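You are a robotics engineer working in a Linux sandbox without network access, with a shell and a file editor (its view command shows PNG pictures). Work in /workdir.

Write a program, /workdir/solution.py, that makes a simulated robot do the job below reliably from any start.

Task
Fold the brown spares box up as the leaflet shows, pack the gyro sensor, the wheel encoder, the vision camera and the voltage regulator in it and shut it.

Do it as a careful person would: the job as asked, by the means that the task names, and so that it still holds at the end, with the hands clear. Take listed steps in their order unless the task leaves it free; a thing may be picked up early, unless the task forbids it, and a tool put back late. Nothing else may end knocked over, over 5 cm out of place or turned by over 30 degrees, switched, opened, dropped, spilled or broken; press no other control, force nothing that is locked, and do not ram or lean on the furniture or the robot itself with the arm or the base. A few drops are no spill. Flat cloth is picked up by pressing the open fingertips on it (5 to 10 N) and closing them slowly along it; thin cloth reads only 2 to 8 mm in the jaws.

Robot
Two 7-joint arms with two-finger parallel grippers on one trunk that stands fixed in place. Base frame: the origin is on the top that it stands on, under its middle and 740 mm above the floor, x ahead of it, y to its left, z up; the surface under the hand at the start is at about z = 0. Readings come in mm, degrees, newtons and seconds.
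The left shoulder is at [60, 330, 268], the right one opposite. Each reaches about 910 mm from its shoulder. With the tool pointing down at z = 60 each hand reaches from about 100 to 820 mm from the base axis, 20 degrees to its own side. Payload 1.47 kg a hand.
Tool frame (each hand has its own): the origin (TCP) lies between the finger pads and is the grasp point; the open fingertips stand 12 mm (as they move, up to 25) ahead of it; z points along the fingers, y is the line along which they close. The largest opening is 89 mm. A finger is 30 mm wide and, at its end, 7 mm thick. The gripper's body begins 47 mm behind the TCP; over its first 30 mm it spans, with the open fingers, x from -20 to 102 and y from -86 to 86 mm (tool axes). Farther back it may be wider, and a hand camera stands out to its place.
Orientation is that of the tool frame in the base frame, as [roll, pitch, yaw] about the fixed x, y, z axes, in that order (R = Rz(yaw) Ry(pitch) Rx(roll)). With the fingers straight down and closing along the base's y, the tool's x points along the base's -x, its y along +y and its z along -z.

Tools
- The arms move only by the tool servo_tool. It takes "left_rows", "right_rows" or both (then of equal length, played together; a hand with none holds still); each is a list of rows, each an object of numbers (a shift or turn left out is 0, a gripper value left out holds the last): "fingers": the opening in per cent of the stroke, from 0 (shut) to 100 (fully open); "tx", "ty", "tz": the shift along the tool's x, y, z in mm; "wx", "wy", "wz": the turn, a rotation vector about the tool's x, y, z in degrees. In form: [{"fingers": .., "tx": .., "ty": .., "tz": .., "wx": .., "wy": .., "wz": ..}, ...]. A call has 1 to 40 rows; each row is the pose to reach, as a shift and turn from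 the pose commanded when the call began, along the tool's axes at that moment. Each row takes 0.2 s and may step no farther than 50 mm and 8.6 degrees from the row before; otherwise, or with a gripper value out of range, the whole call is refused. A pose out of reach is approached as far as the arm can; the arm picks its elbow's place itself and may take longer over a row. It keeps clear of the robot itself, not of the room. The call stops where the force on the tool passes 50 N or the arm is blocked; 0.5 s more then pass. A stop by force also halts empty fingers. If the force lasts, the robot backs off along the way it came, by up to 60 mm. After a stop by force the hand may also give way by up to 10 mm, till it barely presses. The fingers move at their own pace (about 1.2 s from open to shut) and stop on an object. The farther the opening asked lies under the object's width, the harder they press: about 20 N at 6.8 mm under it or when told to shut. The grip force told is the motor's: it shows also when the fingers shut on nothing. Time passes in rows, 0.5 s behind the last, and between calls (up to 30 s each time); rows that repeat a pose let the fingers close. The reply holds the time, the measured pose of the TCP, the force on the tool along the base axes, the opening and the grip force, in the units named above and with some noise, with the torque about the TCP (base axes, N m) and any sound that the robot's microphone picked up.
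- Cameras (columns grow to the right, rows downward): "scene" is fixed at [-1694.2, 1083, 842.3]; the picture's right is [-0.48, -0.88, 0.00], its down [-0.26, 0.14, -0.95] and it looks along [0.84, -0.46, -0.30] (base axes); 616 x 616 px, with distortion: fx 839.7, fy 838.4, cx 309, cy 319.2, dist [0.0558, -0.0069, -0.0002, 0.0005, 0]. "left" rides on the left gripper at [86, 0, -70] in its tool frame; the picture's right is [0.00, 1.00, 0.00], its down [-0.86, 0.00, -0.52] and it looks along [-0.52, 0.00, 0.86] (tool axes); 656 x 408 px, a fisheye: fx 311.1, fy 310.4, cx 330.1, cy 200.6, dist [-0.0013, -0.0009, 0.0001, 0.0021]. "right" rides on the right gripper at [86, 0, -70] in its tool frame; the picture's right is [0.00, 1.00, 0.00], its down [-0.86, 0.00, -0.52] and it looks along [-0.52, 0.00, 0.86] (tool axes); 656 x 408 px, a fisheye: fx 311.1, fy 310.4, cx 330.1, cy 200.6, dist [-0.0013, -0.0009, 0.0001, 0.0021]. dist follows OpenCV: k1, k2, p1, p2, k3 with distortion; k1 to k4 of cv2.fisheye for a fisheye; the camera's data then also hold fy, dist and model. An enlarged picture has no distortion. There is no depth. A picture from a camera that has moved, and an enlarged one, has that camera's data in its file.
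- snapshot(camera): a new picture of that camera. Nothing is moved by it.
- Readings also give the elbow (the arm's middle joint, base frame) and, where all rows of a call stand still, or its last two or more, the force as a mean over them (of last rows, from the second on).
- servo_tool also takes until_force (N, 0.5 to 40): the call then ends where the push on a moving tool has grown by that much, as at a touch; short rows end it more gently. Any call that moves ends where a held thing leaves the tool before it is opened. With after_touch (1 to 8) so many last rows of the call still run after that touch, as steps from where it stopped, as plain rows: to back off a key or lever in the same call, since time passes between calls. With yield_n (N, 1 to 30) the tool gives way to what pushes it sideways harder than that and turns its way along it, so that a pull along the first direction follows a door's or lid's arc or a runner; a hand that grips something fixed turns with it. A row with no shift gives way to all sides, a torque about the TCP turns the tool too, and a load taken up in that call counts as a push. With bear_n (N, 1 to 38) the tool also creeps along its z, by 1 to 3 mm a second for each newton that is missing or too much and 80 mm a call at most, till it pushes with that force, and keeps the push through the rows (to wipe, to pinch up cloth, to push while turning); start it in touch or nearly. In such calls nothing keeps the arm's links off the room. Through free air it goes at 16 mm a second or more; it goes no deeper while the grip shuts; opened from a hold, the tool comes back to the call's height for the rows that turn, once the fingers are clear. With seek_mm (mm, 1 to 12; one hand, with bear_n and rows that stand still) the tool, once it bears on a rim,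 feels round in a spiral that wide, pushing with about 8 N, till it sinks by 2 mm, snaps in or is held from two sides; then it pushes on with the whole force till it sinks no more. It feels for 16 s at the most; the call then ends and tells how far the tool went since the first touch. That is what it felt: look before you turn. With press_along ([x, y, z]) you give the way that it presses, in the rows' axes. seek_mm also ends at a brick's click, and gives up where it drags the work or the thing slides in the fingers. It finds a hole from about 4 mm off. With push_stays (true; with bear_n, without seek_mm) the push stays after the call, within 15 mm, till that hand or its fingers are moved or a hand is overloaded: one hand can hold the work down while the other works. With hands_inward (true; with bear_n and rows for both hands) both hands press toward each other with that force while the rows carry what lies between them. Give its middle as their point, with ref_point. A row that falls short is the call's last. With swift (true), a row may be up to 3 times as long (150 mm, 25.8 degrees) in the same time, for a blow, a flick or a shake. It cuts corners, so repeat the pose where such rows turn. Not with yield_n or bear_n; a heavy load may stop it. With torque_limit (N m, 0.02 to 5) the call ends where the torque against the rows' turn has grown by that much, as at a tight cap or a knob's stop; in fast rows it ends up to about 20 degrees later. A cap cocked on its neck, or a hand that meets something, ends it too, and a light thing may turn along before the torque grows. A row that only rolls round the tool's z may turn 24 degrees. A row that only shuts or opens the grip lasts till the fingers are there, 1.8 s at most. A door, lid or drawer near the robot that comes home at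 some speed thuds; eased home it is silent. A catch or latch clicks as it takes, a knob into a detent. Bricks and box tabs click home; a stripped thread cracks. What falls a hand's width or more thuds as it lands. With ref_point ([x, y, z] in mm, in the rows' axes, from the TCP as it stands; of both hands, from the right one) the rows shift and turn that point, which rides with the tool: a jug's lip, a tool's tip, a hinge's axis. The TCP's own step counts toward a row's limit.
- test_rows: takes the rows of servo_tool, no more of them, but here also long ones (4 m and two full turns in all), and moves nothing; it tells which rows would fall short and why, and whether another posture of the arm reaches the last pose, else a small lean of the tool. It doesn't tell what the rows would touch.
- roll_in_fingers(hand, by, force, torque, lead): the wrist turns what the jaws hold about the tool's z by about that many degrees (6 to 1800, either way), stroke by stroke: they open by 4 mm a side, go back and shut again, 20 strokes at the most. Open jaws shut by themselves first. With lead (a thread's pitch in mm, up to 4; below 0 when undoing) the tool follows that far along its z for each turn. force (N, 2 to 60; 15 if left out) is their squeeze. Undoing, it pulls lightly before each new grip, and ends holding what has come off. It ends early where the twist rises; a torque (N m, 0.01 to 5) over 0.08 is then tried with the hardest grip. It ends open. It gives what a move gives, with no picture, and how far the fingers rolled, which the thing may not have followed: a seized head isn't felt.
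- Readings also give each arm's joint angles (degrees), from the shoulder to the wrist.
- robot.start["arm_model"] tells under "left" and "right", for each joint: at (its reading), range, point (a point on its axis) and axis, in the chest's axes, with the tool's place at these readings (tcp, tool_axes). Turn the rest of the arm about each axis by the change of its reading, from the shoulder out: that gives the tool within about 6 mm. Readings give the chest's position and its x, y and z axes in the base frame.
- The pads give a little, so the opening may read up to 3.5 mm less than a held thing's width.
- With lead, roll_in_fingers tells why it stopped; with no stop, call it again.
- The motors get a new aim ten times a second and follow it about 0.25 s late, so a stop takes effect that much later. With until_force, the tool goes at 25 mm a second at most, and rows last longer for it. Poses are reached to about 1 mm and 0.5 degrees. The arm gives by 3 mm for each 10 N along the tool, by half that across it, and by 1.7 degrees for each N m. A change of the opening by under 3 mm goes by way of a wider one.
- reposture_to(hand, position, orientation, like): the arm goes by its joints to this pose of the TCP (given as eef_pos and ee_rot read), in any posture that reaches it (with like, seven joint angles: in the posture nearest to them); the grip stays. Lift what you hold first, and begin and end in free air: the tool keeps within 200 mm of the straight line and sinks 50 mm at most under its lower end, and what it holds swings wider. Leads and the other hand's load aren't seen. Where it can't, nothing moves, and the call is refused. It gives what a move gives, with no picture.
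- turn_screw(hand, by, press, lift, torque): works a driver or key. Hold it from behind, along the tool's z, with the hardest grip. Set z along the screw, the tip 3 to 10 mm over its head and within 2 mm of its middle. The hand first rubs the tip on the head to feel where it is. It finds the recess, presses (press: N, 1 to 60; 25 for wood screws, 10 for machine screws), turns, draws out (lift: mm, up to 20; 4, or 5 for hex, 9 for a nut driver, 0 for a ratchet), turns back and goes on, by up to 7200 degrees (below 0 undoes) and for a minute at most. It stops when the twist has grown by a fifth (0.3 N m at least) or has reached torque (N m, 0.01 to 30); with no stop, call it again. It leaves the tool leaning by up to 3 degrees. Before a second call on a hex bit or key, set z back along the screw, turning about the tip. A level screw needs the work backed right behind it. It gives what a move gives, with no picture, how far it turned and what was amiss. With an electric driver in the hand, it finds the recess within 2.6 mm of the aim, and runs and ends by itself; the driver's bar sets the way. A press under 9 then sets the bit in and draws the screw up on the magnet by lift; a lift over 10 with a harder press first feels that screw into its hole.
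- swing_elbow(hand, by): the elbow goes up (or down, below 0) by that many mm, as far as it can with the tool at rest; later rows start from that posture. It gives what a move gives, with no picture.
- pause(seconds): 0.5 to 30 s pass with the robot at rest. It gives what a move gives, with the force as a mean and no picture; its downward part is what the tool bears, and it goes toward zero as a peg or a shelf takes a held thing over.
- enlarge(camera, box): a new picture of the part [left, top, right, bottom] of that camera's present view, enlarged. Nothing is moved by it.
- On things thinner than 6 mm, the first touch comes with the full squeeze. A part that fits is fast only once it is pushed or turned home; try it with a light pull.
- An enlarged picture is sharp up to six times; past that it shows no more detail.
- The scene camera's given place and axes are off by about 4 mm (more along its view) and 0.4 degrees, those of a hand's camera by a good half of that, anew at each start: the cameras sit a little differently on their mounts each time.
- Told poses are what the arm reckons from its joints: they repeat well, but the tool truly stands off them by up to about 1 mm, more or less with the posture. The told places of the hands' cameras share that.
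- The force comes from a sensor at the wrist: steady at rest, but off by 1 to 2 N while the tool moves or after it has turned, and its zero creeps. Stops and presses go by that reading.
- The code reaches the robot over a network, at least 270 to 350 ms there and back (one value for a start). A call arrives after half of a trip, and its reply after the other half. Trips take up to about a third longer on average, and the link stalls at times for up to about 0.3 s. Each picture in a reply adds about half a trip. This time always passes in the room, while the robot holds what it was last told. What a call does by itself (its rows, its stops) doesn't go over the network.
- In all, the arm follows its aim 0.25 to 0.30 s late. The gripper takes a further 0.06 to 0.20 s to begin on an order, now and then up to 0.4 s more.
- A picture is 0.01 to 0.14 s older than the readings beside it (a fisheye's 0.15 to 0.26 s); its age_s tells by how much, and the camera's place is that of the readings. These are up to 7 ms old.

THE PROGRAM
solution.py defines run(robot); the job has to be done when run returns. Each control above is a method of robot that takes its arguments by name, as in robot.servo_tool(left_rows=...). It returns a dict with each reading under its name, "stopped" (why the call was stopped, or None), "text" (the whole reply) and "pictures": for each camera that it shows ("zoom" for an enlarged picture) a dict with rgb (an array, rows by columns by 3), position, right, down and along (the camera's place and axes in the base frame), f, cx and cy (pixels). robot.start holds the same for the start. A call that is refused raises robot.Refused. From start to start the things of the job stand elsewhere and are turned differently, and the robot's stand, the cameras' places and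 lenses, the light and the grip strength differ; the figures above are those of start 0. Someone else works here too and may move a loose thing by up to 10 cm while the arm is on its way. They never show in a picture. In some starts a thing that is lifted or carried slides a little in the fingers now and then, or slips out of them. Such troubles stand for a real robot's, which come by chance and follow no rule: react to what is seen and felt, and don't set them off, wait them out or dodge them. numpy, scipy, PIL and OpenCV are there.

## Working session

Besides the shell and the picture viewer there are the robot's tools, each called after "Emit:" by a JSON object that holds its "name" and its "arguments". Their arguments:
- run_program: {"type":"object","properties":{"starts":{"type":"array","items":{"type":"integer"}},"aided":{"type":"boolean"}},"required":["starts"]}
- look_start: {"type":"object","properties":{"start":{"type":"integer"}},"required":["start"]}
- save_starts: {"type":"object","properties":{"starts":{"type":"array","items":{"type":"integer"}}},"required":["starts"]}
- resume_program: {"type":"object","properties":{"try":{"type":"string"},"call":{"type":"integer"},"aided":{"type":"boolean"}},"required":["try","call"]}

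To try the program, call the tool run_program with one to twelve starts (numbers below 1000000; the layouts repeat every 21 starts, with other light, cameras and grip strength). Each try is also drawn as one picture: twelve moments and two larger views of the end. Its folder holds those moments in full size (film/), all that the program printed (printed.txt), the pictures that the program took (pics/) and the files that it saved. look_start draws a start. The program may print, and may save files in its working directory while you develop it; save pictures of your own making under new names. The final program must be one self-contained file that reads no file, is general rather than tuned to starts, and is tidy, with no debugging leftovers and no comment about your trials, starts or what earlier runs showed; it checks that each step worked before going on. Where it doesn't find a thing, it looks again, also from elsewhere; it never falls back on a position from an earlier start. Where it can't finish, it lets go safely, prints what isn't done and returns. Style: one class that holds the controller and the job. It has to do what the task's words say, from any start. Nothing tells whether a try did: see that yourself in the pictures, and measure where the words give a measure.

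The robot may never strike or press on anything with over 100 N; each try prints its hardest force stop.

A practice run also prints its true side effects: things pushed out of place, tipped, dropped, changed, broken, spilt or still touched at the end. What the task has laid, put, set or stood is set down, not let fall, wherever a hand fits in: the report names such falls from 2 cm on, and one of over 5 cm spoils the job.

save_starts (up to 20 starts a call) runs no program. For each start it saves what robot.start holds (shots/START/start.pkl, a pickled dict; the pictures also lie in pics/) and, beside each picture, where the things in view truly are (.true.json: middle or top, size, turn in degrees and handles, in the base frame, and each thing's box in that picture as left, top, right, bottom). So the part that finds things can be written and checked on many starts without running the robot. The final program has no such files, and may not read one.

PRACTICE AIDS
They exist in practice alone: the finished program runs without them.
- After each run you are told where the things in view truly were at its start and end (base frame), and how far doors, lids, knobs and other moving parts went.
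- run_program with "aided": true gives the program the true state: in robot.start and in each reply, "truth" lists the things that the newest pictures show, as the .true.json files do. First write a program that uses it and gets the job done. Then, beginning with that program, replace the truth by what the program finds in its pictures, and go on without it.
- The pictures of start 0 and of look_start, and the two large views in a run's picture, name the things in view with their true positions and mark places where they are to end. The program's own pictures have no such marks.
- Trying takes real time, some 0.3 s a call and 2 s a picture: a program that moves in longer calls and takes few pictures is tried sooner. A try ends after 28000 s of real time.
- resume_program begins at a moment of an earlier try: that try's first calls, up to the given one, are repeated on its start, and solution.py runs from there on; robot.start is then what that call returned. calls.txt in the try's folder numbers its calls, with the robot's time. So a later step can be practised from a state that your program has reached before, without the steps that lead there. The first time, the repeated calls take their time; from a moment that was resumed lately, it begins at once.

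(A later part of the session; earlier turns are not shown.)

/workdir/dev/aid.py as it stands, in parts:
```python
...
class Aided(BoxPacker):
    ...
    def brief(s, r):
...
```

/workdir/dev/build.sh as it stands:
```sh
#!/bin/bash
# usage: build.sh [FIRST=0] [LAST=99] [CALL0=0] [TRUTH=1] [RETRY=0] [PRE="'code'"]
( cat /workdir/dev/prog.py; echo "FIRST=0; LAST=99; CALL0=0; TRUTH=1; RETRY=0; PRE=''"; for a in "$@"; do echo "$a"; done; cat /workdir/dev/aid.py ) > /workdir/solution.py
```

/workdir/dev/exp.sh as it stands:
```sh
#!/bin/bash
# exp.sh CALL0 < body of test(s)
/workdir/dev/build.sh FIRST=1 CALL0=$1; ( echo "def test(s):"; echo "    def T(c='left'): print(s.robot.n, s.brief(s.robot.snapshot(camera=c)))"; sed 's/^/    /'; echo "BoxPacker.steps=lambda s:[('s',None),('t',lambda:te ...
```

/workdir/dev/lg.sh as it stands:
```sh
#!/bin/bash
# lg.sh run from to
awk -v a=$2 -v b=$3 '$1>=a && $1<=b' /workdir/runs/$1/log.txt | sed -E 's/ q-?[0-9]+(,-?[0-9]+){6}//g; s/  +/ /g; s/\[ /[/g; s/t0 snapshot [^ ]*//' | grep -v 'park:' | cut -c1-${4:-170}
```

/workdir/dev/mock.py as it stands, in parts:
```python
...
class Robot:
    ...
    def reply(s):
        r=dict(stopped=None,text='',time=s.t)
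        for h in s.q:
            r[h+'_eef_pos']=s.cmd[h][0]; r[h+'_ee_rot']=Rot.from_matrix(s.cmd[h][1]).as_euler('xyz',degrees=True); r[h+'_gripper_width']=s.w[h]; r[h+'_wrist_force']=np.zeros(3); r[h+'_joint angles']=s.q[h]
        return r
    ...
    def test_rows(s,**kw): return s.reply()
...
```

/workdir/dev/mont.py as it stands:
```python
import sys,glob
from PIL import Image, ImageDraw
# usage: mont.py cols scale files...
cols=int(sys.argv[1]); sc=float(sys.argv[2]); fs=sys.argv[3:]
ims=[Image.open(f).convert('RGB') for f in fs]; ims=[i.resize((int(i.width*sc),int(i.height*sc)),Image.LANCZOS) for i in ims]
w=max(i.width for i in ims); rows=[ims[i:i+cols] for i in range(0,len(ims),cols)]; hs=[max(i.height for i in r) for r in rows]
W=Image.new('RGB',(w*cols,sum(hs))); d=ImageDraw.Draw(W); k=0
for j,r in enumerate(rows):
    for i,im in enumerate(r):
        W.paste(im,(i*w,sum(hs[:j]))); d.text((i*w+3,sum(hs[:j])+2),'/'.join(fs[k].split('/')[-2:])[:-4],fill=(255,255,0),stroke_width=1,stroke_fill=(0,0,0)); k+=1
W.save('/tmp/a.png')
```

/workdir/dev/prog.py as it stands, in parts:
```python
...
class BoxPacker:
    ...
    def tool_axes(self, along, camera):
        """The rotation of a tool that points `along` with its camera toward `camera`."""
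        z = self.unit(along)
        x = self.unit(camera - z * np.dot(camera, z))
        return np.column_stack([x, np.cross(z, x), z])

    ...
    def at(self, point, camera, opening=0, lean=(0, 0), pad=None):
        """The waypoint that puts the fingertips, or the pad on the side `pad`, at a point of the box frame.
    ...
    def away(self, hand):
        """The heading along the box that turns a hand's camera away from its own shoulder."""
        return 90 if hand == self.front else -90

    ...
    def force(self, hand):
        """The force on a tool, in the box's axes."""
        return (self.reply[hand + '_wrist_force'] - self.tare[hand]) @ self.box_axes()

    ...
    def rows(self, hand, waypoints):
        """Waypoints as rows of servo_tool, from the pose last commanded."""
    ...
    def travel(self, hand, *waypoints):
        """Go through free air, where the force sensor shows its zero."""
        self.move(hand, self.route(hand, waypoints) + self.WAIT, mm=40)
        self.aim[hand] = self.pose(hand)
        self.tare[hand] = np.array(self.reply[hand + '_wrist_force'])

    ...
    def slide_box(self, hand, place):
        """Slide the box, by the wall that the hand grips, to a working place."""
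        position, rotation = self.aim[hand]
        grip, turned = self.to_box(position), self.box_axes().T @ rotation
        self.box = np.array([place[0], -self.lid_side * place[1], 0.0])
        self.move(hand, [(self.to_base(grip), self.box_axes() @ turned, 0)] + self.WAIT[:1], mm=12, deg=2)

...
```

Emit:
{"name": "run_program", "arguments": {"starts": [1,8,24,16], "aided": true}}

```text
start 1: the program ran to its end; ended at 57 s after 30 calls; force stops 1, the hardest at 50 N; side effects: spares box is still touched; picture: runs/067_start1/film.png
truly, at the start (base frame, mm): brown spares box middle [94.0, -148.0, 2.0], turned -176.0 degrees; gyro sensor middle [-3.0, 162.0, 17.0], turned -100.0 degrees; brown spares box inside top [94.0, -150.0, 3.0], turned -176.0 degrees; wheel encoder middle [69.0, 193.0, 17.0], turned -93.0 degrees; vision camera middle [141.0, 162.0, 18.0], turned -86.0 degrees; voltage regulator middle [213.0, 198.0, 17.0], turned -79.0 degrees; leaflet middle [426.0, -144.0, 133.0], turned -88.0 degrees; brown spares box left front ear middle [201.0, -33.0, 2.0], turned to -0.0 degrees (shut 90.0, open 0.0); brown spares box left side middle [209.0, -140.0, 2.0], turned to 0.0 degrees (shut 90.0, open 0.0)
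truly, at the end (base frame, mm): brown spares box middle [136.0, -157.0, 2.0], turned 177.0 degrees; gyro sensor middle [-3.0, 162.0, 17.0], turned -100.0 degrees; brown spares box inside top [136.0, -159.0, 3.0], turned 177.0 degrees; wheel encoder middle [69.0, 193.0, 17.0], turned -93.0 degrees; vision camera middle [141.0, 162.0, 18.0], turned -86.0 degrees; brown spares box left side middle [251.0, -164.0, 2.0], turned to 0.9 degrees (shut 90.0, open 0.0); brown spares box right side middle [21.0, -150.0, 2.0], turned to 0.1 degrees (shut 90.0, open 0.0); brown spares box left front ear middle [257.0, -57.0, 2.0], turned to 0.0 degrees (shut 90.0, open 0.0); brown spares box front wall middle [143.0, -52.0, 2.0], turned to 0.0 degrees (shut 90.0, open 0.0); brown spares box right front ear middle [28.0, -43.0, 2.0], turned to 0.1 degrees (shut 90.0, open 0.0); brown spares box wall top middle [144.0, -25.0, 2.0], turned to -0.0 degrees (shut 90.0, open 0.0); brown spares box left back ear middle [245.0, -268.0, 2.0], turned to 0.1 degrees (shut 90.0, open 0.0); brown spares box inner wall middle [146.0, 1.0, 2.0], turned to -0.0 degrees (shut 90.0, open 0.0); brown spares box back wall middle [130.0, -262.0, 2.0], turned to 0.0 degrees (shut 90.0, open 0.0); brown spares box right back ear middle [15.0, -255.0, 2.0], turned to 0.3 degrees (shut 90.0, open 0.0); leaflet middle [426.0, -144.0, 133.0], turned -88.0 degrees
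truly, parts that move: brown spares box left front ear turns from 90 (shut) to 0 (open) degrees: -0 at the start, -0 to -0 on the way, 0 at the end; brown spares box left side turns from 90 (shut) to 0 (open) degrees: 0 at the start, 0 to 0.9 on the way, 0.9 at the end; brown spares box left lid wing turns from 90 (shut) to 0 (open) degrees: 0 at the start, 0 to 0.1 on the way, 0.1 at the end; brown spares box left back ear turns from 90 (shut) to 0 (open) degrees: 0 at the start, 0 to 0.1 on the way, 0.1 at the end; brown spares box lid turns from 90 (shut) to 0 (open) degrees: 0 at the start, 0 to 0 on the way, -0 at the end; brown spares box back wall turns from 90 (shut) to 0 (open) degrees: -0 at the start, -0 to -0 on the way, 0 at the end; brown spares box lid flap turns from 90 (shut) to 0 (open) degrees: 0 at the start, 0 to 0 on the way, -0 at the end; brown spares box right lid wing turns from 90 (shut) to 0 (open) degrees: 0 at the start, 0 to 0 on the way, -0 at the end
0 find the blank: call 5 t7 box [  94. -148.    2.] y-176 t0 
1 e blank into reach: call 17 t33 box [ 141. -157.    2.] y177 t0 
  !! fold the far side up: stopped in row 4 (left hand): the force on the tool passed its limit at 50 N (the readings are from after the stop); the commanded pose is now the measured one [806, 719, 363, 338, 188, 181, 133]
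30  box [ 136. -157.    2.] y177 t0 {}

start 8: the program ran to its end; ended at 49 s after 25 calls; force stops 1, the hardest at 50 N; side effects: none; picture: runs/067_start8/film.png
truly, at the start (base frame, mm): brown spares box middle [173.0, -165.0, 2.0], turned 2.0 degrees; gyro sensor middle [203.0, -462.0, 17.0], turned 80.0 degrees; brown spares box inside top [173.0, -163.0, 3.0], turned 2.0 degrees; wheel encoder middle [131.0, -492.0, 17.0], turned 87.0 degrees; vision camera middle [59.0, -462.0, 18.0], turned 94.0 degrees; voltage regulator middle [-13.0, -498.0, 17.0], turned 101.0 degrees; brown spares box right back ear middle [284.0, -56.0, 2.0], turned to 0.0 degrees (shut 90.0, open 0.0); brown spares box right side middle [288.0, -160.0, 2.0], turned to 0.0 degrees (shut 90.0, open 0.0); brown spares box right lid wing middle [270.0, 47.0, 2.0], turned to 0.0 degrees (shut 90.0, open 0.0); brown spares box right front ear middle [292.0, -268.0, 2.0], turned to -0.0 degrees (shut 90.0, open 0.0); spares board middle [95.0, -480.0, 5.0], turned 90.0 degrees; brown spares box back wall middle [169.0, -59.0, 2.0], turned to -0.0 degrees (shut 90.0, open 0.0); brown spares box lid middle [165.0, 40.0, 2.0], turned to 0.0 degrees (shut 90.0, open 0.0); brown spares box front wall middle [177.0, -270.0, 2.0], turned to -0.0 degrees (shut 90.0, open 0.0)
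truly, at the end (base frame, mm): brown spares box middle [166.0, -35.0, 2.0], turned 6.0 degrees; gyro sensor middle [203.0, -462.0, 17.0], turned 80.0 degrees; brown spares box inside top [166.0, -33.0, 3.0], turned 6.0 degrees; wheel encoder middle [131.0, -492.0, 17.0], turned 87.0 degrees; vision camera middle [59.0, -462.0, 18.0], turned 94.0 degrees; voltage regulator middle [-13.0, -498.0, 17.0], turned 101.0 degrees; brown spares box right side middle [281.0, -23.0, 2.0], turned to 0.2 degrees (shut 90.0, open 0.0); brown spares box front wall middle [177.0, -139.0, 2.0], turned to 0.0 degrees (shut 90.0, open 0.0); brown spares box right front ear middle [291.0, -130.0, 2.0], turned to 0.0 degrees (shut 90.0, open 0.0); brown spares box wall top middle [179.0, -166.0, 2.0], turned to -0.0 degrees (shut 90.0, open 0.0); brown spares box inner wall middle [182.0, -192.0, 2.0], turned to -0.0 degrees (shut 90.0, open 0.0); brown spares box back wall middle [156.0, 70.0, 2.0], turned to 0.0 degrees (shut 90.0, open 0.0); brown spares box right back ear middle [270.0, 81.0, 2.0], turned to 0.2 degrees (shut 90.0, open 0.0); brown spares box left side middle [52.0, -46.0, 2.0], turned to 0.3 degrees (shut 90.0, open 0.0); brown spares box left front ear middle [62.0, -153.0, 2.0], turned to -0.0 degrees (shut 90.0, open 0.0); brown spares box left back ear middle [42.0, 58.0, 2.0], turned to 0.2 degrees (shut 90.0, open 0.0)
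truly, parts that move: brown spares box right back ear turns from 90 (shut) to 0 (open) degrees: 0 at the start, 0 to 0.2 on the way, 0.2 at the end; brown spares box right side turns from 90 (shut) to 0 (open) degrees: 0 at the start, 0 to 0.2 on the way, 0.2 at the end; brown spares box right lid wing turns from 90 (shut) to 0 (open) degrees: 0 at the start, 0 to 0 on the way, 0 at the end; brown spares box right front ear turns from 90 (shut) to 0 (open) degrees: -0 at the start, -0 to -0 on the way, 0 at the end; brown spares box back wall turns from 90 (shut) to 0 (open) degrees: -0 at the start, -0 to 0.1 on the way, 0 at the end; brown spares box lid turns from 90 (shut) to 0 (open) degrees: 0 at the start, -0.1 to 0 on the way, -0 at the end; brown spares box front wall turns from 90 (shut) to 0 (open) degrees: -0 at the start, -0 to 0.1 on the way, 0 at the end; brown spares box inner wall turns from 90 (shut) to 0 (open) degrees: 0 at the start, 0 to 0 on the way, -0 at the end
0 find the blank: call 5 t6 box [ 173. -165.    2.] y2 t0 
  !! draw the blank into reach: stopped in row 3 (right hand): the force on the tool passed its limit at 50 N (the readings are from after the stop); the commanded pose is now the measured one [806, 315, 188, 181, 133]
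25  box [166. -35.   2.] y6 t0 {}

start 24: the program ran to its end; ended at 357 s after 151 calls; force stops 1, the hardest at 50 N; side effects: spares box is still touched; picture: runs/067_start24/film.png
truly, at the start (base frame, mm): brown spares box middle [96.0, -153.0, 2.0], turned -9.0 degrees; gyro sensor middle [203.0, -462.0, 17.0], turned 80.0 degrees; brown spares box inside top [96.0, -151.0, 3.0], turned -9.0 degrees; wheel encoder middle [131.0, -493.0, 17.0], turned 87.0 degrees; vision camera middle [59.0, -462.0, 18.0], turned 94.0 degrees; voltage regulator middle [-13.0, -498.0, 17.0], turned 101.0 degrees; brown spares box right lid wing middle [232.0, 37.0, 2.0], turned to 0.0 degrees (shut 90.0, open 0.0); brown spares box right back ear middle [226.0, -67.0, 2.0], turned to 0.0 degrees (shut 90.0, open 0.0); brown spares box right side middle [210.0, -171.0, 2.0], turned to 0.0 degrees (shut 90.0, open 0.0); spares board middle [95.0, -480.0, 5.0], turned 90.0 degrees
truly, at the end (base frame, mm): brown spares box middle [203.0, 169.0, 2.0], turned -1.0 degrees; gyro sensor middle [203.0, -462.0, 17.0], turned 80.0 degrees; brown spares box inside top [203.0, 170.0, 3.0], turned -1.0 degrees; wheel encoder middle [131.0, -493.0, 17.0], turned 87.0 degrees; vision camera middle [59.0, -462.0, 18.0], turned 94.0 degrees; voltage regulator middle [-13.0, -498.0, 17.0], turned 101.0 degrees; brown spares box right side middle [298.0, 167.0, 25.0], turned to 79.4 degrees (shut 90.0, open 0.0); brown spares box right front ear middle [269.0, 89.0, 30.0], turned to 88.1 degrees (shut 90.0, open 0.0); brown spares box inner wall middle [201.0, 16.0, 20.0], turned to 5.9 degrees (shut 90.0, open 0.0); brown spares box wall top middle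 [201.0, 37.0, 4.0], turned to 31.5 degrees (shut 90.0, open 0.0); brown spares box front wall middle [201.0, 63.0, 2.0], turned to 0.6 degrees (shut 90.0, open 0.0); brown spares box left front ear middle [130.0, 72.0, 26.0], turned to 48.7 degrees (shut 90.0, open 0.0); brown spares box right back ear middle [305.0, 271.0, 24.0], turned to -11.1 degrees (shut 90.0, open 0.0); brown spares box back wall middle [204.0, 274.0, 2.0], turned to 0.1 degrees (shut 90.0, open 0.0); brown spares box left side middle [110.0, 170.0, 25.0], turned to 86.3 degrees (shut 90.0, open 0.0); brown spares box left back ear middle [85.0, 252.0, 23.0], turned to -81.2 degrees (shut 90.0, open 0.0)
truly, parts that move: brown spares box right lid wing turns from 90 (shut) to 0 (open) degrees: 0 at the start, 0 to 0.3 on the way, 0.3 at the end; brown spares box right back ear turns from 90 (shut) to 0 (open) degrees: 0 at the start, -27.5 to 0.5 on the way, -11.1 at the end; brown spares box right side turns from 90 (shut) to 0 (open) degrees: 0 at the start, 0 to 146.3 on the way, 79.4 at the end; brown spares box right front ear turns from 90 (shut) to 0 (open) degrees: -0 at the start, -27.6 to 165.2 on the way, 88.1 at the end; brown spares box wall top turns from 90 (shut) to 0 (open) degrees: -0 at the start, -0 to 40.6 on the way, 31.5 at the end; brown spares box inner wall turns from 90 (shut) to 0 (open) degrees: 0 at the start, 0 to 21.5 on the way, 5.9 at the end; brown spares box front wall turns from 90 (shut) to 0 (open) degrees: -0 at the start, -0 to 1.7 on the way, 0.6 at the end; brown spares box lid flap turns from 90 (shut) to 0 (open) degrees: 0 at the start, 0 to 1.3 on the way, 1.2 at the end
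0 find the blank: call 5 t7 box [  96. -153.    2.] y-9 t0 
1 e blank into reach: call 43 t92 box [147. 167.   2.] y4 t0 
2 ld the far side up: call 70 t161 box [147. 165.   2.] y5 t0 RBE=-11 RS=86 RFE=-11
3 move the box: call 77 t176 box [201. 127.   2.] y0 t0 
4 d the near side up: call 104 t242 box [199. 128.   2.] y0 t0 LBE=-12 LS=86
5  near front ear in: call 121 t285 box [232. 196.   2.] y0 t0 LBE=-99 LFE=-12
6 e far front ear in: call 137 t326 box [203. 168.   2.] y0 t0 RS=79 RFE=88 LBE=-81 LFE=49
  !! ease the front strip: stopped in row 25 (left hand): the force on the tool passed its limit at 50 N (the readings are from after the stop); the commanded pose is now the measured one [806, 435, 188, 181, 133]
151  box [203. 169.   2.] y-1 t0 {'RBE': -11.2, 'RS': 79.4, 'RFE': 88.2, 'LBE': -81.3, 'LS': 86.4, 'LFE': 48.7, 'LF': 1.3, 'IW': 5.9, 'WT': 31.5}

start 16: the program ran to its end; ended at 876 s after 333 calls; force stops 0; side effects: none; picture: runs/067_start16/film.png
truly, at the start (base frame, mm): brown spares box middle [165.0, -144.0, 2.0], turned -167.0 degrees; gyro sensor middle [47.0, 162.0, 17.0], turned -100.0 degrees; brown spares box inside top [165.0, -146.0, 3.0], turned -167.0 degrees; wheel encoder middle [119.0, 192.0, 17.0], turned -93.0 degrees; vision camera middle [191.0, 162.0, 18.0], turned -86.0 degrees; voltage regulator middle [263.0, 198.0, 17.0], turned -79.0 degrees; leaflet middle [527.0, -124.0, 133.0], turned -82.0 degrees; brown spares box left front ear middle [253.0, -13.0, 2.0], turned to -0.0 degrees (shut 90.0, open 0.0); brown spares box left side middle [277.0, -118.0, 2.0], turned to 0.0 degrees (shut 90.0, open 0.0); brown spares box left back ear middle [301.0, -220.0, 2.0], turned to 0.0 degrees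 (shut 90.0, open 0.0); brown spares box front wall middle [141.0, -41.0, 2.0], turned to -0.0 degrees (shut 90.0, open 0.0); brown spares box wall top middle [135.0, -15.0, 2.0], turned to -0.0 degrees (shut 90.0, open 0.0); brown spares box inner wall middle [129.0, 11.0, 2.0], turned to 0.0 degrees (shut 90.0, open 0.0); spares board middle [155.0, 180.0, 5.0], turned -90.0 degrees
truly, at the end (base frame, mm): brown spares box middle [200.0, -5.0, 2.0], turned -179.0 degrees; gyro sensor middle [239.0, -38.0, 11.0], turned -89.0 degrees; brown spares box inside top [200.0, -7.0, 3.0], turned -179.0 degrees; wheel encoder middle [162.0, -38.0, 11.0], turned -89.0 degrees; vision camera middle [240.0, 24.0, 12.0], turned -89.0 degrees; voltage regulator middle [161.0, 23.0, 11.0], turned -89.0 degrees; brown spares box wall top middle [199.0, 74.0, 49.0], turned to 82.0 degrees (shut 90.0, open 0.0); brown spares box lid middle [200.0, -12.0, 49.0], turned to 92.1 degrees (shut 90.0, open 0.0); brown spares box lid flap middle [199.0, 65.0, 31.0], turned to 87.4 degrees (shut 90.0, open 0.0); brown spares box inner wall middle [199.0, 70.0, 26.0], turned to 97.0 degrees (shut 90.0, open 0.0); brown spares box front wall middle [199.0, 77.0, 25.0], turned to 89.4 degrees (shut 90.0, open 0.0); brown spares box left front ear middle [262.0, 74.0, 26.0], turned to 89.6 degrees (shut 90.0, open 0.0); brown spares box right lid wing middle [113.0, -10.0, 31.0], turned to 88.7 degrees (shut 90.0, open 0.0); brown spares box left lid wing middle [287.0, -8.0, 31.0], turned to 88.4 degrees (shut 90.0, open 0.0); brown spares box right side middle [108.0, -6.0, 25.0], turned to 89.1 degrees (shut 90.0, open 0.0); brown spares box left side middle [292.0, -4.0, 25.0], turned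 to 89.1 degrees (shut 90.0, open 0.0)
truly, parts that move: brown spares box left front ear turns from 90 (shut) to 0 (open) degrees: -0 at the start, -30.6 to 163.7 on the way, 89.6 at the end; brown spares box left side turns from 90 (shut) to 0 (open) degrees: 0 at the start, 0 to 147.5 on the way, 89.1 at the end; brown spares box left back ear turns from 90 (shut) to 0 (open) degrees: 0 at the start, -30.5 to 168 on the way, 89.3 at the end; brown spares box front wall turns from 90 (shut) to 0 (open) degrees: -0 at the start, -0 to 90.6 on the way, 89.4 at the end; brown spares box wall top turns from 90 (shut) to 0 (open) degrees: -0 at the start, -0 to 97.9 on the way, 82 at the end; brown spares box inner wall turns from 90 (shut) to 0 (open) degrees: 0 at the start, 0 to 106.6 on the way, 97 at the end; brown spares box left lid wing turns from 90 (shut) to 0 (open) degrees: 0 at the start, -0.3 to 94.4 on the way, 88.4 at the end; brown spares box lid turns from 90 (shut) to 0 (open) degrees: 0 at the start, -2.3 to 92.1 on the way, 92.1 at the end
0 find the blank: call 5 t8 box [ 165. -144.    2.] y-167 t0 
1 e blank into reach: call 17 t34 box [ 145. -156.    2.] y-167 t0 
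2 ld the far side up: call 44 t107 box [ 147. -154.    2.] y-168 t0 LBE=-13 LS=86 LFE=-13
3 move the box: call 51 t123 box [ 200. -128.    2.] y180 t0 
4 d the near side up: call 78 t192 box [ 197. -129.    2.] y180 t0 RBE=-14
5  near front ear in: call 94 t235 box [ 222. -172.    2.] y-179 t0 RBE=5 RS=88 RFE=-14
6 e far front ear in: call 110 t277 box [ 216. -163.    2.] y-178 t0 LS=82 RBE=7 RFE=91
7 se the front strip: call 127 t321 box [ 215. -164.    2.] y-177 t0 LFE=88
8 he far back ear in: call 145 t374 box [202. -11.   2.] y-180 t0 LBE=90 FW=20 IW=6 WT=16
9 e near back ear in: call 163 t421 box [223.  -4.   2.] y-179 t0 LS=87 RBE=4 RS=87 RFE=89
10 ock the front wall: call 196 t509 box [ 201. -124.    2.] y180 t0 LS=89 RBE=90
11 aise the back wall: call 209 t552 box [203.   5.   2.] y-180 t0 LFE=90 RS=89 FW=89 IW=98 WT=82
12 fold the far wing: call 219 t596 box [181.   5.   2.] y-180 t0 LF=-25 LLW=89
13 fold the near wing: call 229 t642 box [205.   4.   2.] y-180 t0 RLW=90
14 fold the flap: call 240 t675 box [205.   4.   2.] y-180 t0 BW=13
15 move the box: call 244 t682 box [216. -85.   2.] y-180 t0 LF=68
16 ck the gyro sensor: call 262 t718 box [216. -85.   2.] y-180 t0 L=31
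17  the wheel encoder: call 277 t748 box [216. -85.   2.] y-180 t0 
18  the vision camera: call 292 t775 box [216. -85.   2.] y-180 t0 
19  voltage regulator: call 307 t802 box [216. -85.   2.] y-180 t0 
20 shut the lid: call 333 t875 box [200.  -5.   2.] y-179 t0 LF=87 L=92
```

```bash
cd /workdir; dev/lg.sh 067_start1 18 28 190; echo; dev/lg.sh 067_start8 17 23 190; echo; dev/lg.sh 067_start24 105 121 190;  dev/lg.sh 067_start24 138 150 190
```

```text
18 t37 fold_side:358 r [123.8 -20.2 71.8] F[1.8 2.3 2.4] w39.7 g0
19 t42 fold_side:359 l [-50.6 -27.3 68.8] F[-0.1 0. -0.4] w0.0 g18
20  left box [141. -157. 2.] y177 t0
21 t44 press:258/fold_side:361 l [-52. -28.4 6.8] F[-0.2 -0.3 0.1] w0.0 g18
22 t46 press:261/fold_side:361 l [-50.6 -28.6 2.4] F[-0.3 -3.7 8.5] w0.0 g18
23 t48 press:263/fold_side:361 l [-50.6 -28.5 2. ] F[-1.4 -1.3 26.6] w0.0 g21
24 t50 press:266/fold_side:361 l [-50.6 -28.5 2. ] F[-4.1 0.7 24.8] w0.0 g21
25  right box [141. -158. 2.] y177 t0
26 t54 lift_edge:333/fold_side:363 r [116.6 -21.6 0.9] F[11.3 5.1 10.4] w41.6 g5
27 t55 lift_edge:338/fold_side:363 r [115.4 -21.9 0.6] F[1.9 2.3 1.8] w48.0 g0 STOP stopped in row 4 (left hand): the force on the tool passed its limit at 50 N (the readings ['stops so far:
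28  box [137. -157. 2.] y177 t0

17 t39 drag_blank:309 r [49.4 -32.5 129.3] F[-0.7 -3.7 1.8] w0.0 g23
18  right box [167. -39. 2.] y6 t0
19 t42 press:258/drag_blank:312 r [49.7 -33.9 6.4] F[-0.5 -3.7 2.3] w0.0 g22
20 t44 press:261/drag_blank:312 r [50.7 -33.4 2.1] F[-2.3 -5.2 7.8] w0.0 g23
21 t46 press:263/drag_blank:312 r [50.7 -33.3 2. ] F[-0.4 -5.9 15.3] w0.0 g22
22 t47 drag_blank:315 r [49.5 -27.3 2.3] F[-0.5 -3.6 1.9] w0.0 g23 STOP stopped in row 3 (right hand): the force on the tool passed its limit at 50 N (the reading ['stops so far: 1, the hard
23  box [166. -35. 2.] y6 t0

105 t247 pinch:271/pinch_side:278/fold_ear:399 r [-88.7 -44.9 84. ] F[-0.3 0.6 -0.1] w31.8 g0
106  right box [199. 128. 2.] y0 t0 LFE=-12
107 t252 pinch:274/pinch_side:278/fold_ear:399 r [-88.9 -45.2 27.2] F[-0.4 0.3 0.1] w3.0 g25
108 t254 slide_box:289/fold_ear:400 r [-88.9 -44.9 26.9] F[-0.5 0.2 -0.2] w3.0 g25
109 t258 fold_ear:401 l [75.3 164.3 84.5] F[-0.1 0.7 -0.1] w0.0 g22
110 t259 press:258/fold_ear:402 l [74.6 164.9 5.8] F[0.3 0.8 0.3] w0.0 g23
111 t261 press:261/fold_ear:402 l [75. 164.3 2.2] F[-1.7 -1.1 7.9] w0.0 g22
112 t263 press:263/fold_ear:402 l [75. 164.3 1.9] F[-0.4 -2.1 17.3] w0.0 g22
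113 t270 fold_ear:403 r [-46.6 -51.5 7.8] F[8.5 -12.8 3.9] w26.6 g15
114 t271 fold_ear:405 r [-39.3 -61.5 8.8] F[-0.4 -0.3 0.1] w36.3 g1 STOP stopped in row 4 (right hand): the held thing left the tool; the commanded pose is now the
115 t273 fold_ear:405 r [-35.2 -109. 7.8] F[-0.2 0.3 0. ] w28.5 g0
116 t274 rise:198/fold_ear:406 r [-35.8 -109. 74.7] F[0. 0.4 0.3] w28.5 g0
121  box [232. 196. 2.] y0 t0 LBE=-99 LF=1
138 t331 hold_for_front:424/ease_front_strip:432 r [-0.8 -184.8 112.4] F[-0.2 0.2 0.3] w40.0 g0
139 t334 hold_for_front:425/ease_front_strip:432 l [44.4 -0.7 75.7] F[0. 1.1 0. ] w0.0 g23
140  left box [203. 168. 2.] y0 t0
141 t336 press:258/hold_for_front:427/ease_front_strip:432 l [45.5 0.4 5.7] F[0.1 1. 0.1] w0.0 g23
142 t338 press:261/hold_for_front:427/ease_front_strip:432 l [45.9 -0.4 3.4] F[-0.2 4. 7.2] w0.0 g23
143 t340 press:263/hold_for_front:427/ease_front_strip:432 l [46. -0.4 2.9] F[1.8 2.3 24.8] w0.0 g22
144 t342 press:266/hold_for_front:427/ease_front_strip:432 l [46. -0.5 2.9] F[1.2 5.6 24.3] w0.0 g22
145  right box [204. 167. 2.] y0 t0
146 t346 lift_edge:333/ease_front_strip:433 r [0.6 -158.3 0.9] F[-1.3 -12.1 18.9] w42.9 g8
147 t349 lift_edge:338/ease_front_strip:433 r [-1.3 -132.8 44.5] F[-2.4 -5.6 4.2] w41.1 g3
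148 t355 ease_front_strip:435 r [-0.1 -100.1 71.1] F[-0.2 0.7 0.3] w29.6 g0 STOP stopped in row 25 (left hand): the force on the tool passed its limit at 50 N (the reading ['stops so far: 1,
149  box [203. 169. 2.] y-1 t0 IW=6 WT=32 LS=86
150  box [203. 169. 2.] y-1 t0
```

```bash
cd /workdir; dev/lg.sh 067_start16 79 94 190; dev/exp.sh 107 <<'E'
def A(tag):
    r=s.robot.snapshot(camera='left'); print(tag,s.brief(r),s.force('right'))
s.travel('left',(np.array([290,300,230.]),s.tool_axes([-.1,0,-1],[1,0,0]),89))
s.tare['right']=np.array(s.reply['right_wrist_force'])
A('start')
for y in (135,145,155,165,178):
    s.slide_box('right',(212,-y)); A(y)
s.slide_box('right',(212,-128)); A('back')
E
```

```text
79 t197 pinch:271/pinch_side:278/fold_ear:399 l [-89.5 -43.9 85.6] F[-0.1 0. 0.4] w32.3 g0
80  left box [197. -129. 2.] y180 t0 RS=86 RFE=-14
81 t202 pinch:274/pinch_side:278/fold_ear:399 l [-90.4 -45.5 27. ] F[0. -0.1 0.3] w2.8 g20
82 t204 slide_box:289/fold_ear:400 l [-89.6 -45.8 26.8] F[0.7 -0.2 0.6] w3.2 g20
83 t208 fold_ear:401 r [73.6 164.7 85.6] F[-0.8 0.6 -0.5] w0.0 g20
84 t209 press:258/fold_ear:402 r [75.3 164.2 5.5] F[-0.6 0.6 -0.3] w0.0 g18
85 t212 press:261/fold_ear:402 r [75.6 164.4 2.1] F[-3.2 0.3 8.6] w0.0 g16
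86 t213 press:263/fold_ear:402 r [75.7 164.4 1.8] F[-0.6 -2.1 16.3] w0.0 g17
87 t220 fold_ear:403 l [-55.4 -45.5 8.2] F[0.6 0. 0.7] w21.6 g0
88 t222 fold_ear:405 l [-35. -110.7 8. ] F[-0.1 0.2 0.5] w28.0 g0
89 t224 rise:198/fold_ear:406 l [-34.5 -110.9 75.4] F[-0.1 0. 0.1] w28.0 g0
94  box [222. -172. 2.] y-179 t0 RBE=5 RS=88
```

Emit:
{"name": "resume_program", "arguments": {"try": "067_start24", "call": 107, "aided": true}}

```text
start 24: the program ran to its end; ended at 269 s after 16 calls; force stops 0; side effects: spares box left side is still touched; picture: runs/068_start24/film.png
truly, at the start (base frame, mm): brown spares box middle [96.0, -153.0, 2.0], turned -9.0 degrees; gyro sensor middle [203.0, -462.0, 17.0], turned 80.0 degrees; brown spares box inside top [96.0, -151.0, 3.0], turned -9.0 degrees; wheel encoder middle [131.0, -493.0, 17.0], turned 87.0 degrees; vision camera middle [59.0, -462.0, 18.0], turned 94.0 degrees; voltage regulator middle [-13.0, -498.0, 17.0], turned 101.0 degrees; brown spares box right lid wing middle [232.0, 37.0, 2.0], turned to 0.0 degrees (shut 90.0, open 0.0); brown spares box right back ear middle [226.0, -67.0, 2.0], turned to 0.0 degrees (shut 90.0, open 0.0); brown spares box right side middle [210.0, -171.0, 2.0], turned to 0.0 degrees (shut 90.0, open 0.0); spares board middle [95.0, -480.0, 5.0], turned 90.0 degrees
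truly, at the end (base frame, mm): brown spares box middle [213.0, 118.0, 5.0], turned 0.0 degrees; gyro sensor middle [203.0, -462.0, 17.0], turned 80.0 degrees; brown spares box inside top [213.0, 120.0, 7.0], turned 0.0 degrees; wheel encoder middle [131.0, -493.0, 17.0], turned 87.0 degrees; vision camera middle [59.0, -462.0, 18.0], turned 94.0 degrees; voltage regulator middle [-13.0, -498.0, 17.0], turned 101.0 degrees; brown spares box left side middle [124.0, 118.0, 30.0], turned to 93.8 degrees (shut 90.0, open 0.0); brown spares box left front ear middle [117.0, 11.0, 28.0], turned to -12.4 degrees (shut 90.0, open 0.0); brown spares box front wall middle [213.0, 13.0, 3.0], turned to 1.4 degrees (shut 90.0, open 0.0); brown spares box wall top middle [213.0, -14.0, 3.0], turned to 0.2 degrees (shut 90.0, open 0.0); brown spares box left back ear middle [117.0, 222.0, 33.0], turned to -14.3 degrees (shut 90.0, open 0.0); brown spares box inner wall middle [213.0, -40.0, 3.0], turned to -0.0 degrees (shut 90.0, open 0.0); brown spares box back wall middle [213.0, 224.0, 7.0], turned to -1.4 degrees (shut 90.0, open 0.0); brown spares box right side middle [307.0, 118.0, 27.0], turned to 85.2 degrees (shut 90.0, open 0.0); brown spares box right front ear middle [312.0, 11.0, 24.0], turned to -10.7 degrees (shut 90.0, open 0.0); brown spares box right back ear middle [312.0, 222.0, 29.0], turned to -10.7 degrees (shut 90.0, open 0.0)
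truly, parts that move: brown spares box right lid wing turns from 90 (shut) to 0 (open) degrees: 0 at the start, 0 to 0.2 on the way, 0.2 at the end; brown spares box right back ear turns from 90 (shut) to 0 (open) degrees: 0 at the start, -27.5 to 0.5 on the way, -10.7 at the end; brown spares box right side turns from 90 (shut) to 0 (open) degrees: 0 at the start, 0 to 146.3 on the way, 85.2 at the end; brown spares box right front ear turns from 90 (shut) to 0 (open) degrees: -0 at the start, -27.5 to 0.1 on the way, -10.7 at the end; brown spares box wall top turns from 90 (shut) to 0 (open) degrees: -0 at the start, -0 to 0.2 on the way, 0.2 at the end; brown spares box inner wall turns from 90 (shut) to 0 (open) degrees: 0 at the start, 0 to 0 on the way, -0 at the end; brown spares box front wall turns from 90 (shut) to 0 (open) degrees: -0 at the start, -0 to 1.4 on the way, 1.4 at the end; brown spares box lid flap turns from 90 (shut) to 0 (open) degrees: 0 at the start, 0 to 0 on the way, 0 at the end
start  box [199. 135.   2.] y0 t0 [0. 0. 0.]
135  box [213. 135.   2.] y0 t0 [ 0.   0.2 -0.2]
145  box [213. 145.   2.] y0 t0 [ 0.2 -0.2  0.1]
155  box [214. 147.   2.] y0 t0 [  0.9 -17.    8.2]
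165  box [214. 148.   2.] y-1 t0 [  0.9 -29.2  13.6]
178  box [218. 148.   2.] y-2 t0 [  3.4 -29.8   8.7]
back  box [213. 118.   5.] y0 t2 [ 0.2 -0.2  0.1]
1 t: call 123 t268 box [213. 118.   5.] y0 t2 LS=94 LFE=-12 LBE=-14 RS=85 RFE=-11 RBE=-11
```

```bash
cd /workdir; ls runs/068_start24/ runs/068_start24/film; python dev/mont.py 2 0.9 runs/068_start24/v11[26].png runs/068_start24/v12[02].png
```

```text
runs/068_start24/:
calls.txt
film
film.png
log.txt
pics
printed.txt
solution.py
v108.pkl
v108.png
v110.pkl
v110.png
v112.pkl
v112.png
v114.pkl
v114.png
v116.pkl
v116.png
v118.pkl
v118.png
v120.pkl
v120.png
v122.pkl
v122.png
v123.pkl
v123.png

runs/068_start24/film:
00_0s.png
01_19s.png
02_37s.png
03_58s.png
04_76s.png
05_93s.png
06_125s.png
07_150s.png
08_183s.png
09_219s.png
10_253s.png
11_269s.png
```

View /tmp/a.png

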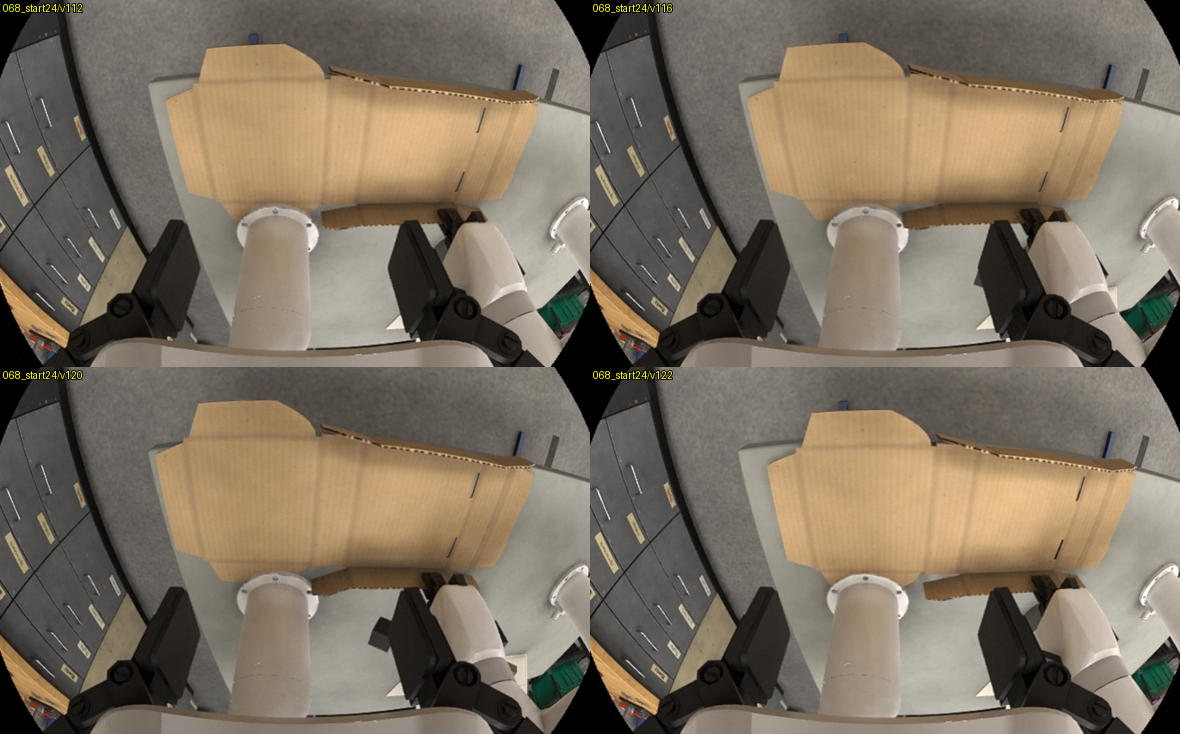

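```bash
cd /workdir; dev/exp.sh 107 <<'E'
hand='right'; side=end=-1
camera, out, radius = s.away(hand), np.array([side, 0]), 45
hinge = np.array([side * s.SIDE_U, end * s.EAR_V])
finger = np.array([(side * thick, half * wide) for wide, thick in ((15, 0), (15, 6), (8, 11)) for half in (1, -1)])
def path(L,o):
    def astride(v, z, l): return s.at((hinge[0], end * v, z+15*sin(l)), camera, o,(0,l))
    def turned(angle):
        along = np.array([-side * sin(angle), end * cos(angle)])
        normal = np.array([side * cos(angle), end * sin(angle)])
        weights = np.exp(-finger @ normal / 1.5)
        corner = weights @ finger / weights.sum()
        lever = radius - np.interp(angle, [0, 70], [26, 0])
        point = hinge + lever * along + s.HALF_CARD * normal - corner
        l=np.interp(angle,[30,70],[L,0])
        return s.at((*point, 7+15*sin(l)*cos(angle)), camera, np.interp(angle, [80, 110], [o-2, 22]), out * 1.5-along*l, out)
    return [astride(45,27,0),astride(65,7,0),astride(100,7,L)]+[turned(a) for a in np.linspace(12,162,16)]
for x in (212,220):
  for L in (0,8,15):
    res=''
    for y in (160,150,140,130,120):
        s.box=np.array([x,y,0.])
        t=s.robot.test_rows(right_rows=s.rows(hand,path(L,30)))['text']
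        res+=' %d:%s'%(y,','.join('%s/%s'%m for m in re.findall(r'\(row (\d+):.*?short by (\d+)',t)))
    print(x,L,res)
print(t[:600])
s.box=np.array([212,140,0.]); print(np.array([w[0][:2] for w in path(0,30)]).T)
E
```

```text
(no output)
```

Emit:
{"name": "resume_program", "arguments": {"try": "067_start24", "call": 107, "aided": true}}

```text
start 24: the program ran to its end; ended at 264 s after 32 calls; force stops 0; side effects: spares box left side is still touched; picture: runs/069_start24/film.png
truly, at the start (base frame, mm): brown spares box middle [96.0, -153.0, 2.0], turned -9.0 degrees; gyro sensor middle [203.0, -462.0, 17.0], turned 80.0 degrees; brown spares box inside top [96.0, -151.0, 3.0], turned -9.0 degrees; wheel encoder middle [131.0, -493.0, 17.0], turned 87.0 degrees; vision camera middle [59.0, -462.0, 18.0], turned 94.0 degrees; voltage regulator middle [-13.0, -498.0, 17.0], turned 101.0 degrees; brown spares box right lid wing middle [232.0, 37.0, 2.0], turned to 0.0 degrees (shut 90.0, open 0.0); brown spares box right back ear middle [226.0, -67.0, 2.0], turned to 0.0 degrees (shut 90.0, open 0.0); brown spares box right side middle [210.0, -171.0, 2.0], turned to 0.0 degrees (shut 90.0, open 0.0); spares board middle [95.0, -480.0, 5.0], turned 90.0 degrees
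truly, at the end (base frame, mm): brown spares box middle [199.0, 135.0, 2.0], turned 0.0 degrees; gyro sensor middle [203.0, -462.0, 17.0], turned 80.0 degrees; brown spares box inside top [199.0, 137.0, 3.0], turned 0.0 degrees; wheel encoder middle [131.0, -493.0, 17.0], turned 87.0 degrees; vision camera middle [59.0, -462.0, 18.0], turned 94.0 degrees; voltage regulator middle [-13.0, -498.0, 17.0], turned 101.0 degrees; brown spares box left side middle [109.0, 135.0, 25.0], turned to 94.2 degrees (shut 90.0, open 0.0); brown spares box left front ear middle [104.0, 28.0, 26.0], turned to -12.4 degrees (shut 90.0, open 0.0); brown spares box front wall middle [199.0, 30.0, 2.0], turned to 0.0 degrees (shut 90.0, open 0.0); brown spares box wall top middle [200.0, 3.0, 2.0], turned to 0.2 degrees (shut 90.0, open 0.0); brown spares box inner wall middle [200.0, -23.0, 2.0], turned to -0.0 degrees (shut 90.0, open 0.0); brown spares box left back ear middle [103.0, 239.0, 26.0], turned to -12.4 degrees (shut 90.0, open 0.0); brown spares box back wall middle [198.0, 241.0, 2.0], turned to 0.0 degrees (shut 90.0, open 0.0); brown spares box right side middle [292.0, 136.0, 25.0], turned to 85.3 degrees (shut 90.0, open 0.0); brown spares box right front ear middle [298.0, 29.0, 25.0], turned to -10.7 degrees (shut 90.0, open 0.0); brown spares box right back ear middle [297.0, 240.0, 24.0], turned to -10.7 degrees (shut 90.0, open 0.0)
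truly, parts that move: brown spares box right lid wing turns from 90 (shut) to 0 (open) degrees: 0 at the start, 0 to 0 on the way, 0 at the end; brown spares box right back ear turns from 90 (shut) to 0 (open) degrees: 0 at the start, -10.7 to 0 on the way, -10.7 at the end; brown spares box right side turns from 90 (shut) to 0 (open) degrees: 0 at the start, 0 to 85.3 on the way, 85.3 at the end; brown spares box left side turns from 90 (shut) to 0 (open) degrees: 94.1 at the start, 94.1 to 94.2 on the way, 94.2 at the end; brown spares box left front ear turns from 90 (shut) to 0 (open) degrees: -12.4 at the start, -12.4 to -12.4 on the way, -12.4 at the end; brown spares box front wall turns from 90 (shut) to 0 (open) degrees: 0 at the start, 0 to 0 on the way, 0 at the end; brown spares box wall top turns from 90 (shut) to 0 (open) degrees: 0.2 at the start, 0.2 to 0.2 on the way, 0.2 at the end; brown spares box inner wall turns from 90 (shut) to 0 (open) degrees: -0 at the start, -0 to -0 on the way, -0 at the end
212 0  160: 150: 140: 130: 120:
212 8  160: 150: 140: 130: 120:
212 15  160: 150: 140: 130: 120:
220 0  160: 150: 140: 130: 120:
220 8  160: 150: 140: 130: 120:
220 15  160: 150: 140: 130: 120:
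every row is in reach
[[120.5 120.5 120.5 137.4 142.8 149.1 156.2 163.6 171.  177.5 180.2 180.9 180.2 178.2 175.6 172.  167.7 162.6 156.4]
 [ 95.   75.   40.   23.8  20.9  19.6  19.9  21.8  25.5  31.3  38.9  46.7  54.6  62.3  69.8  77.1  84.1  90.4  95.4]]
1 t: call 139 t252 box [199. 135.   2.] y0 t0 LS=94 LFE=-12 LBE=-12 RS=85 RFE=-11 RBE=-11
```

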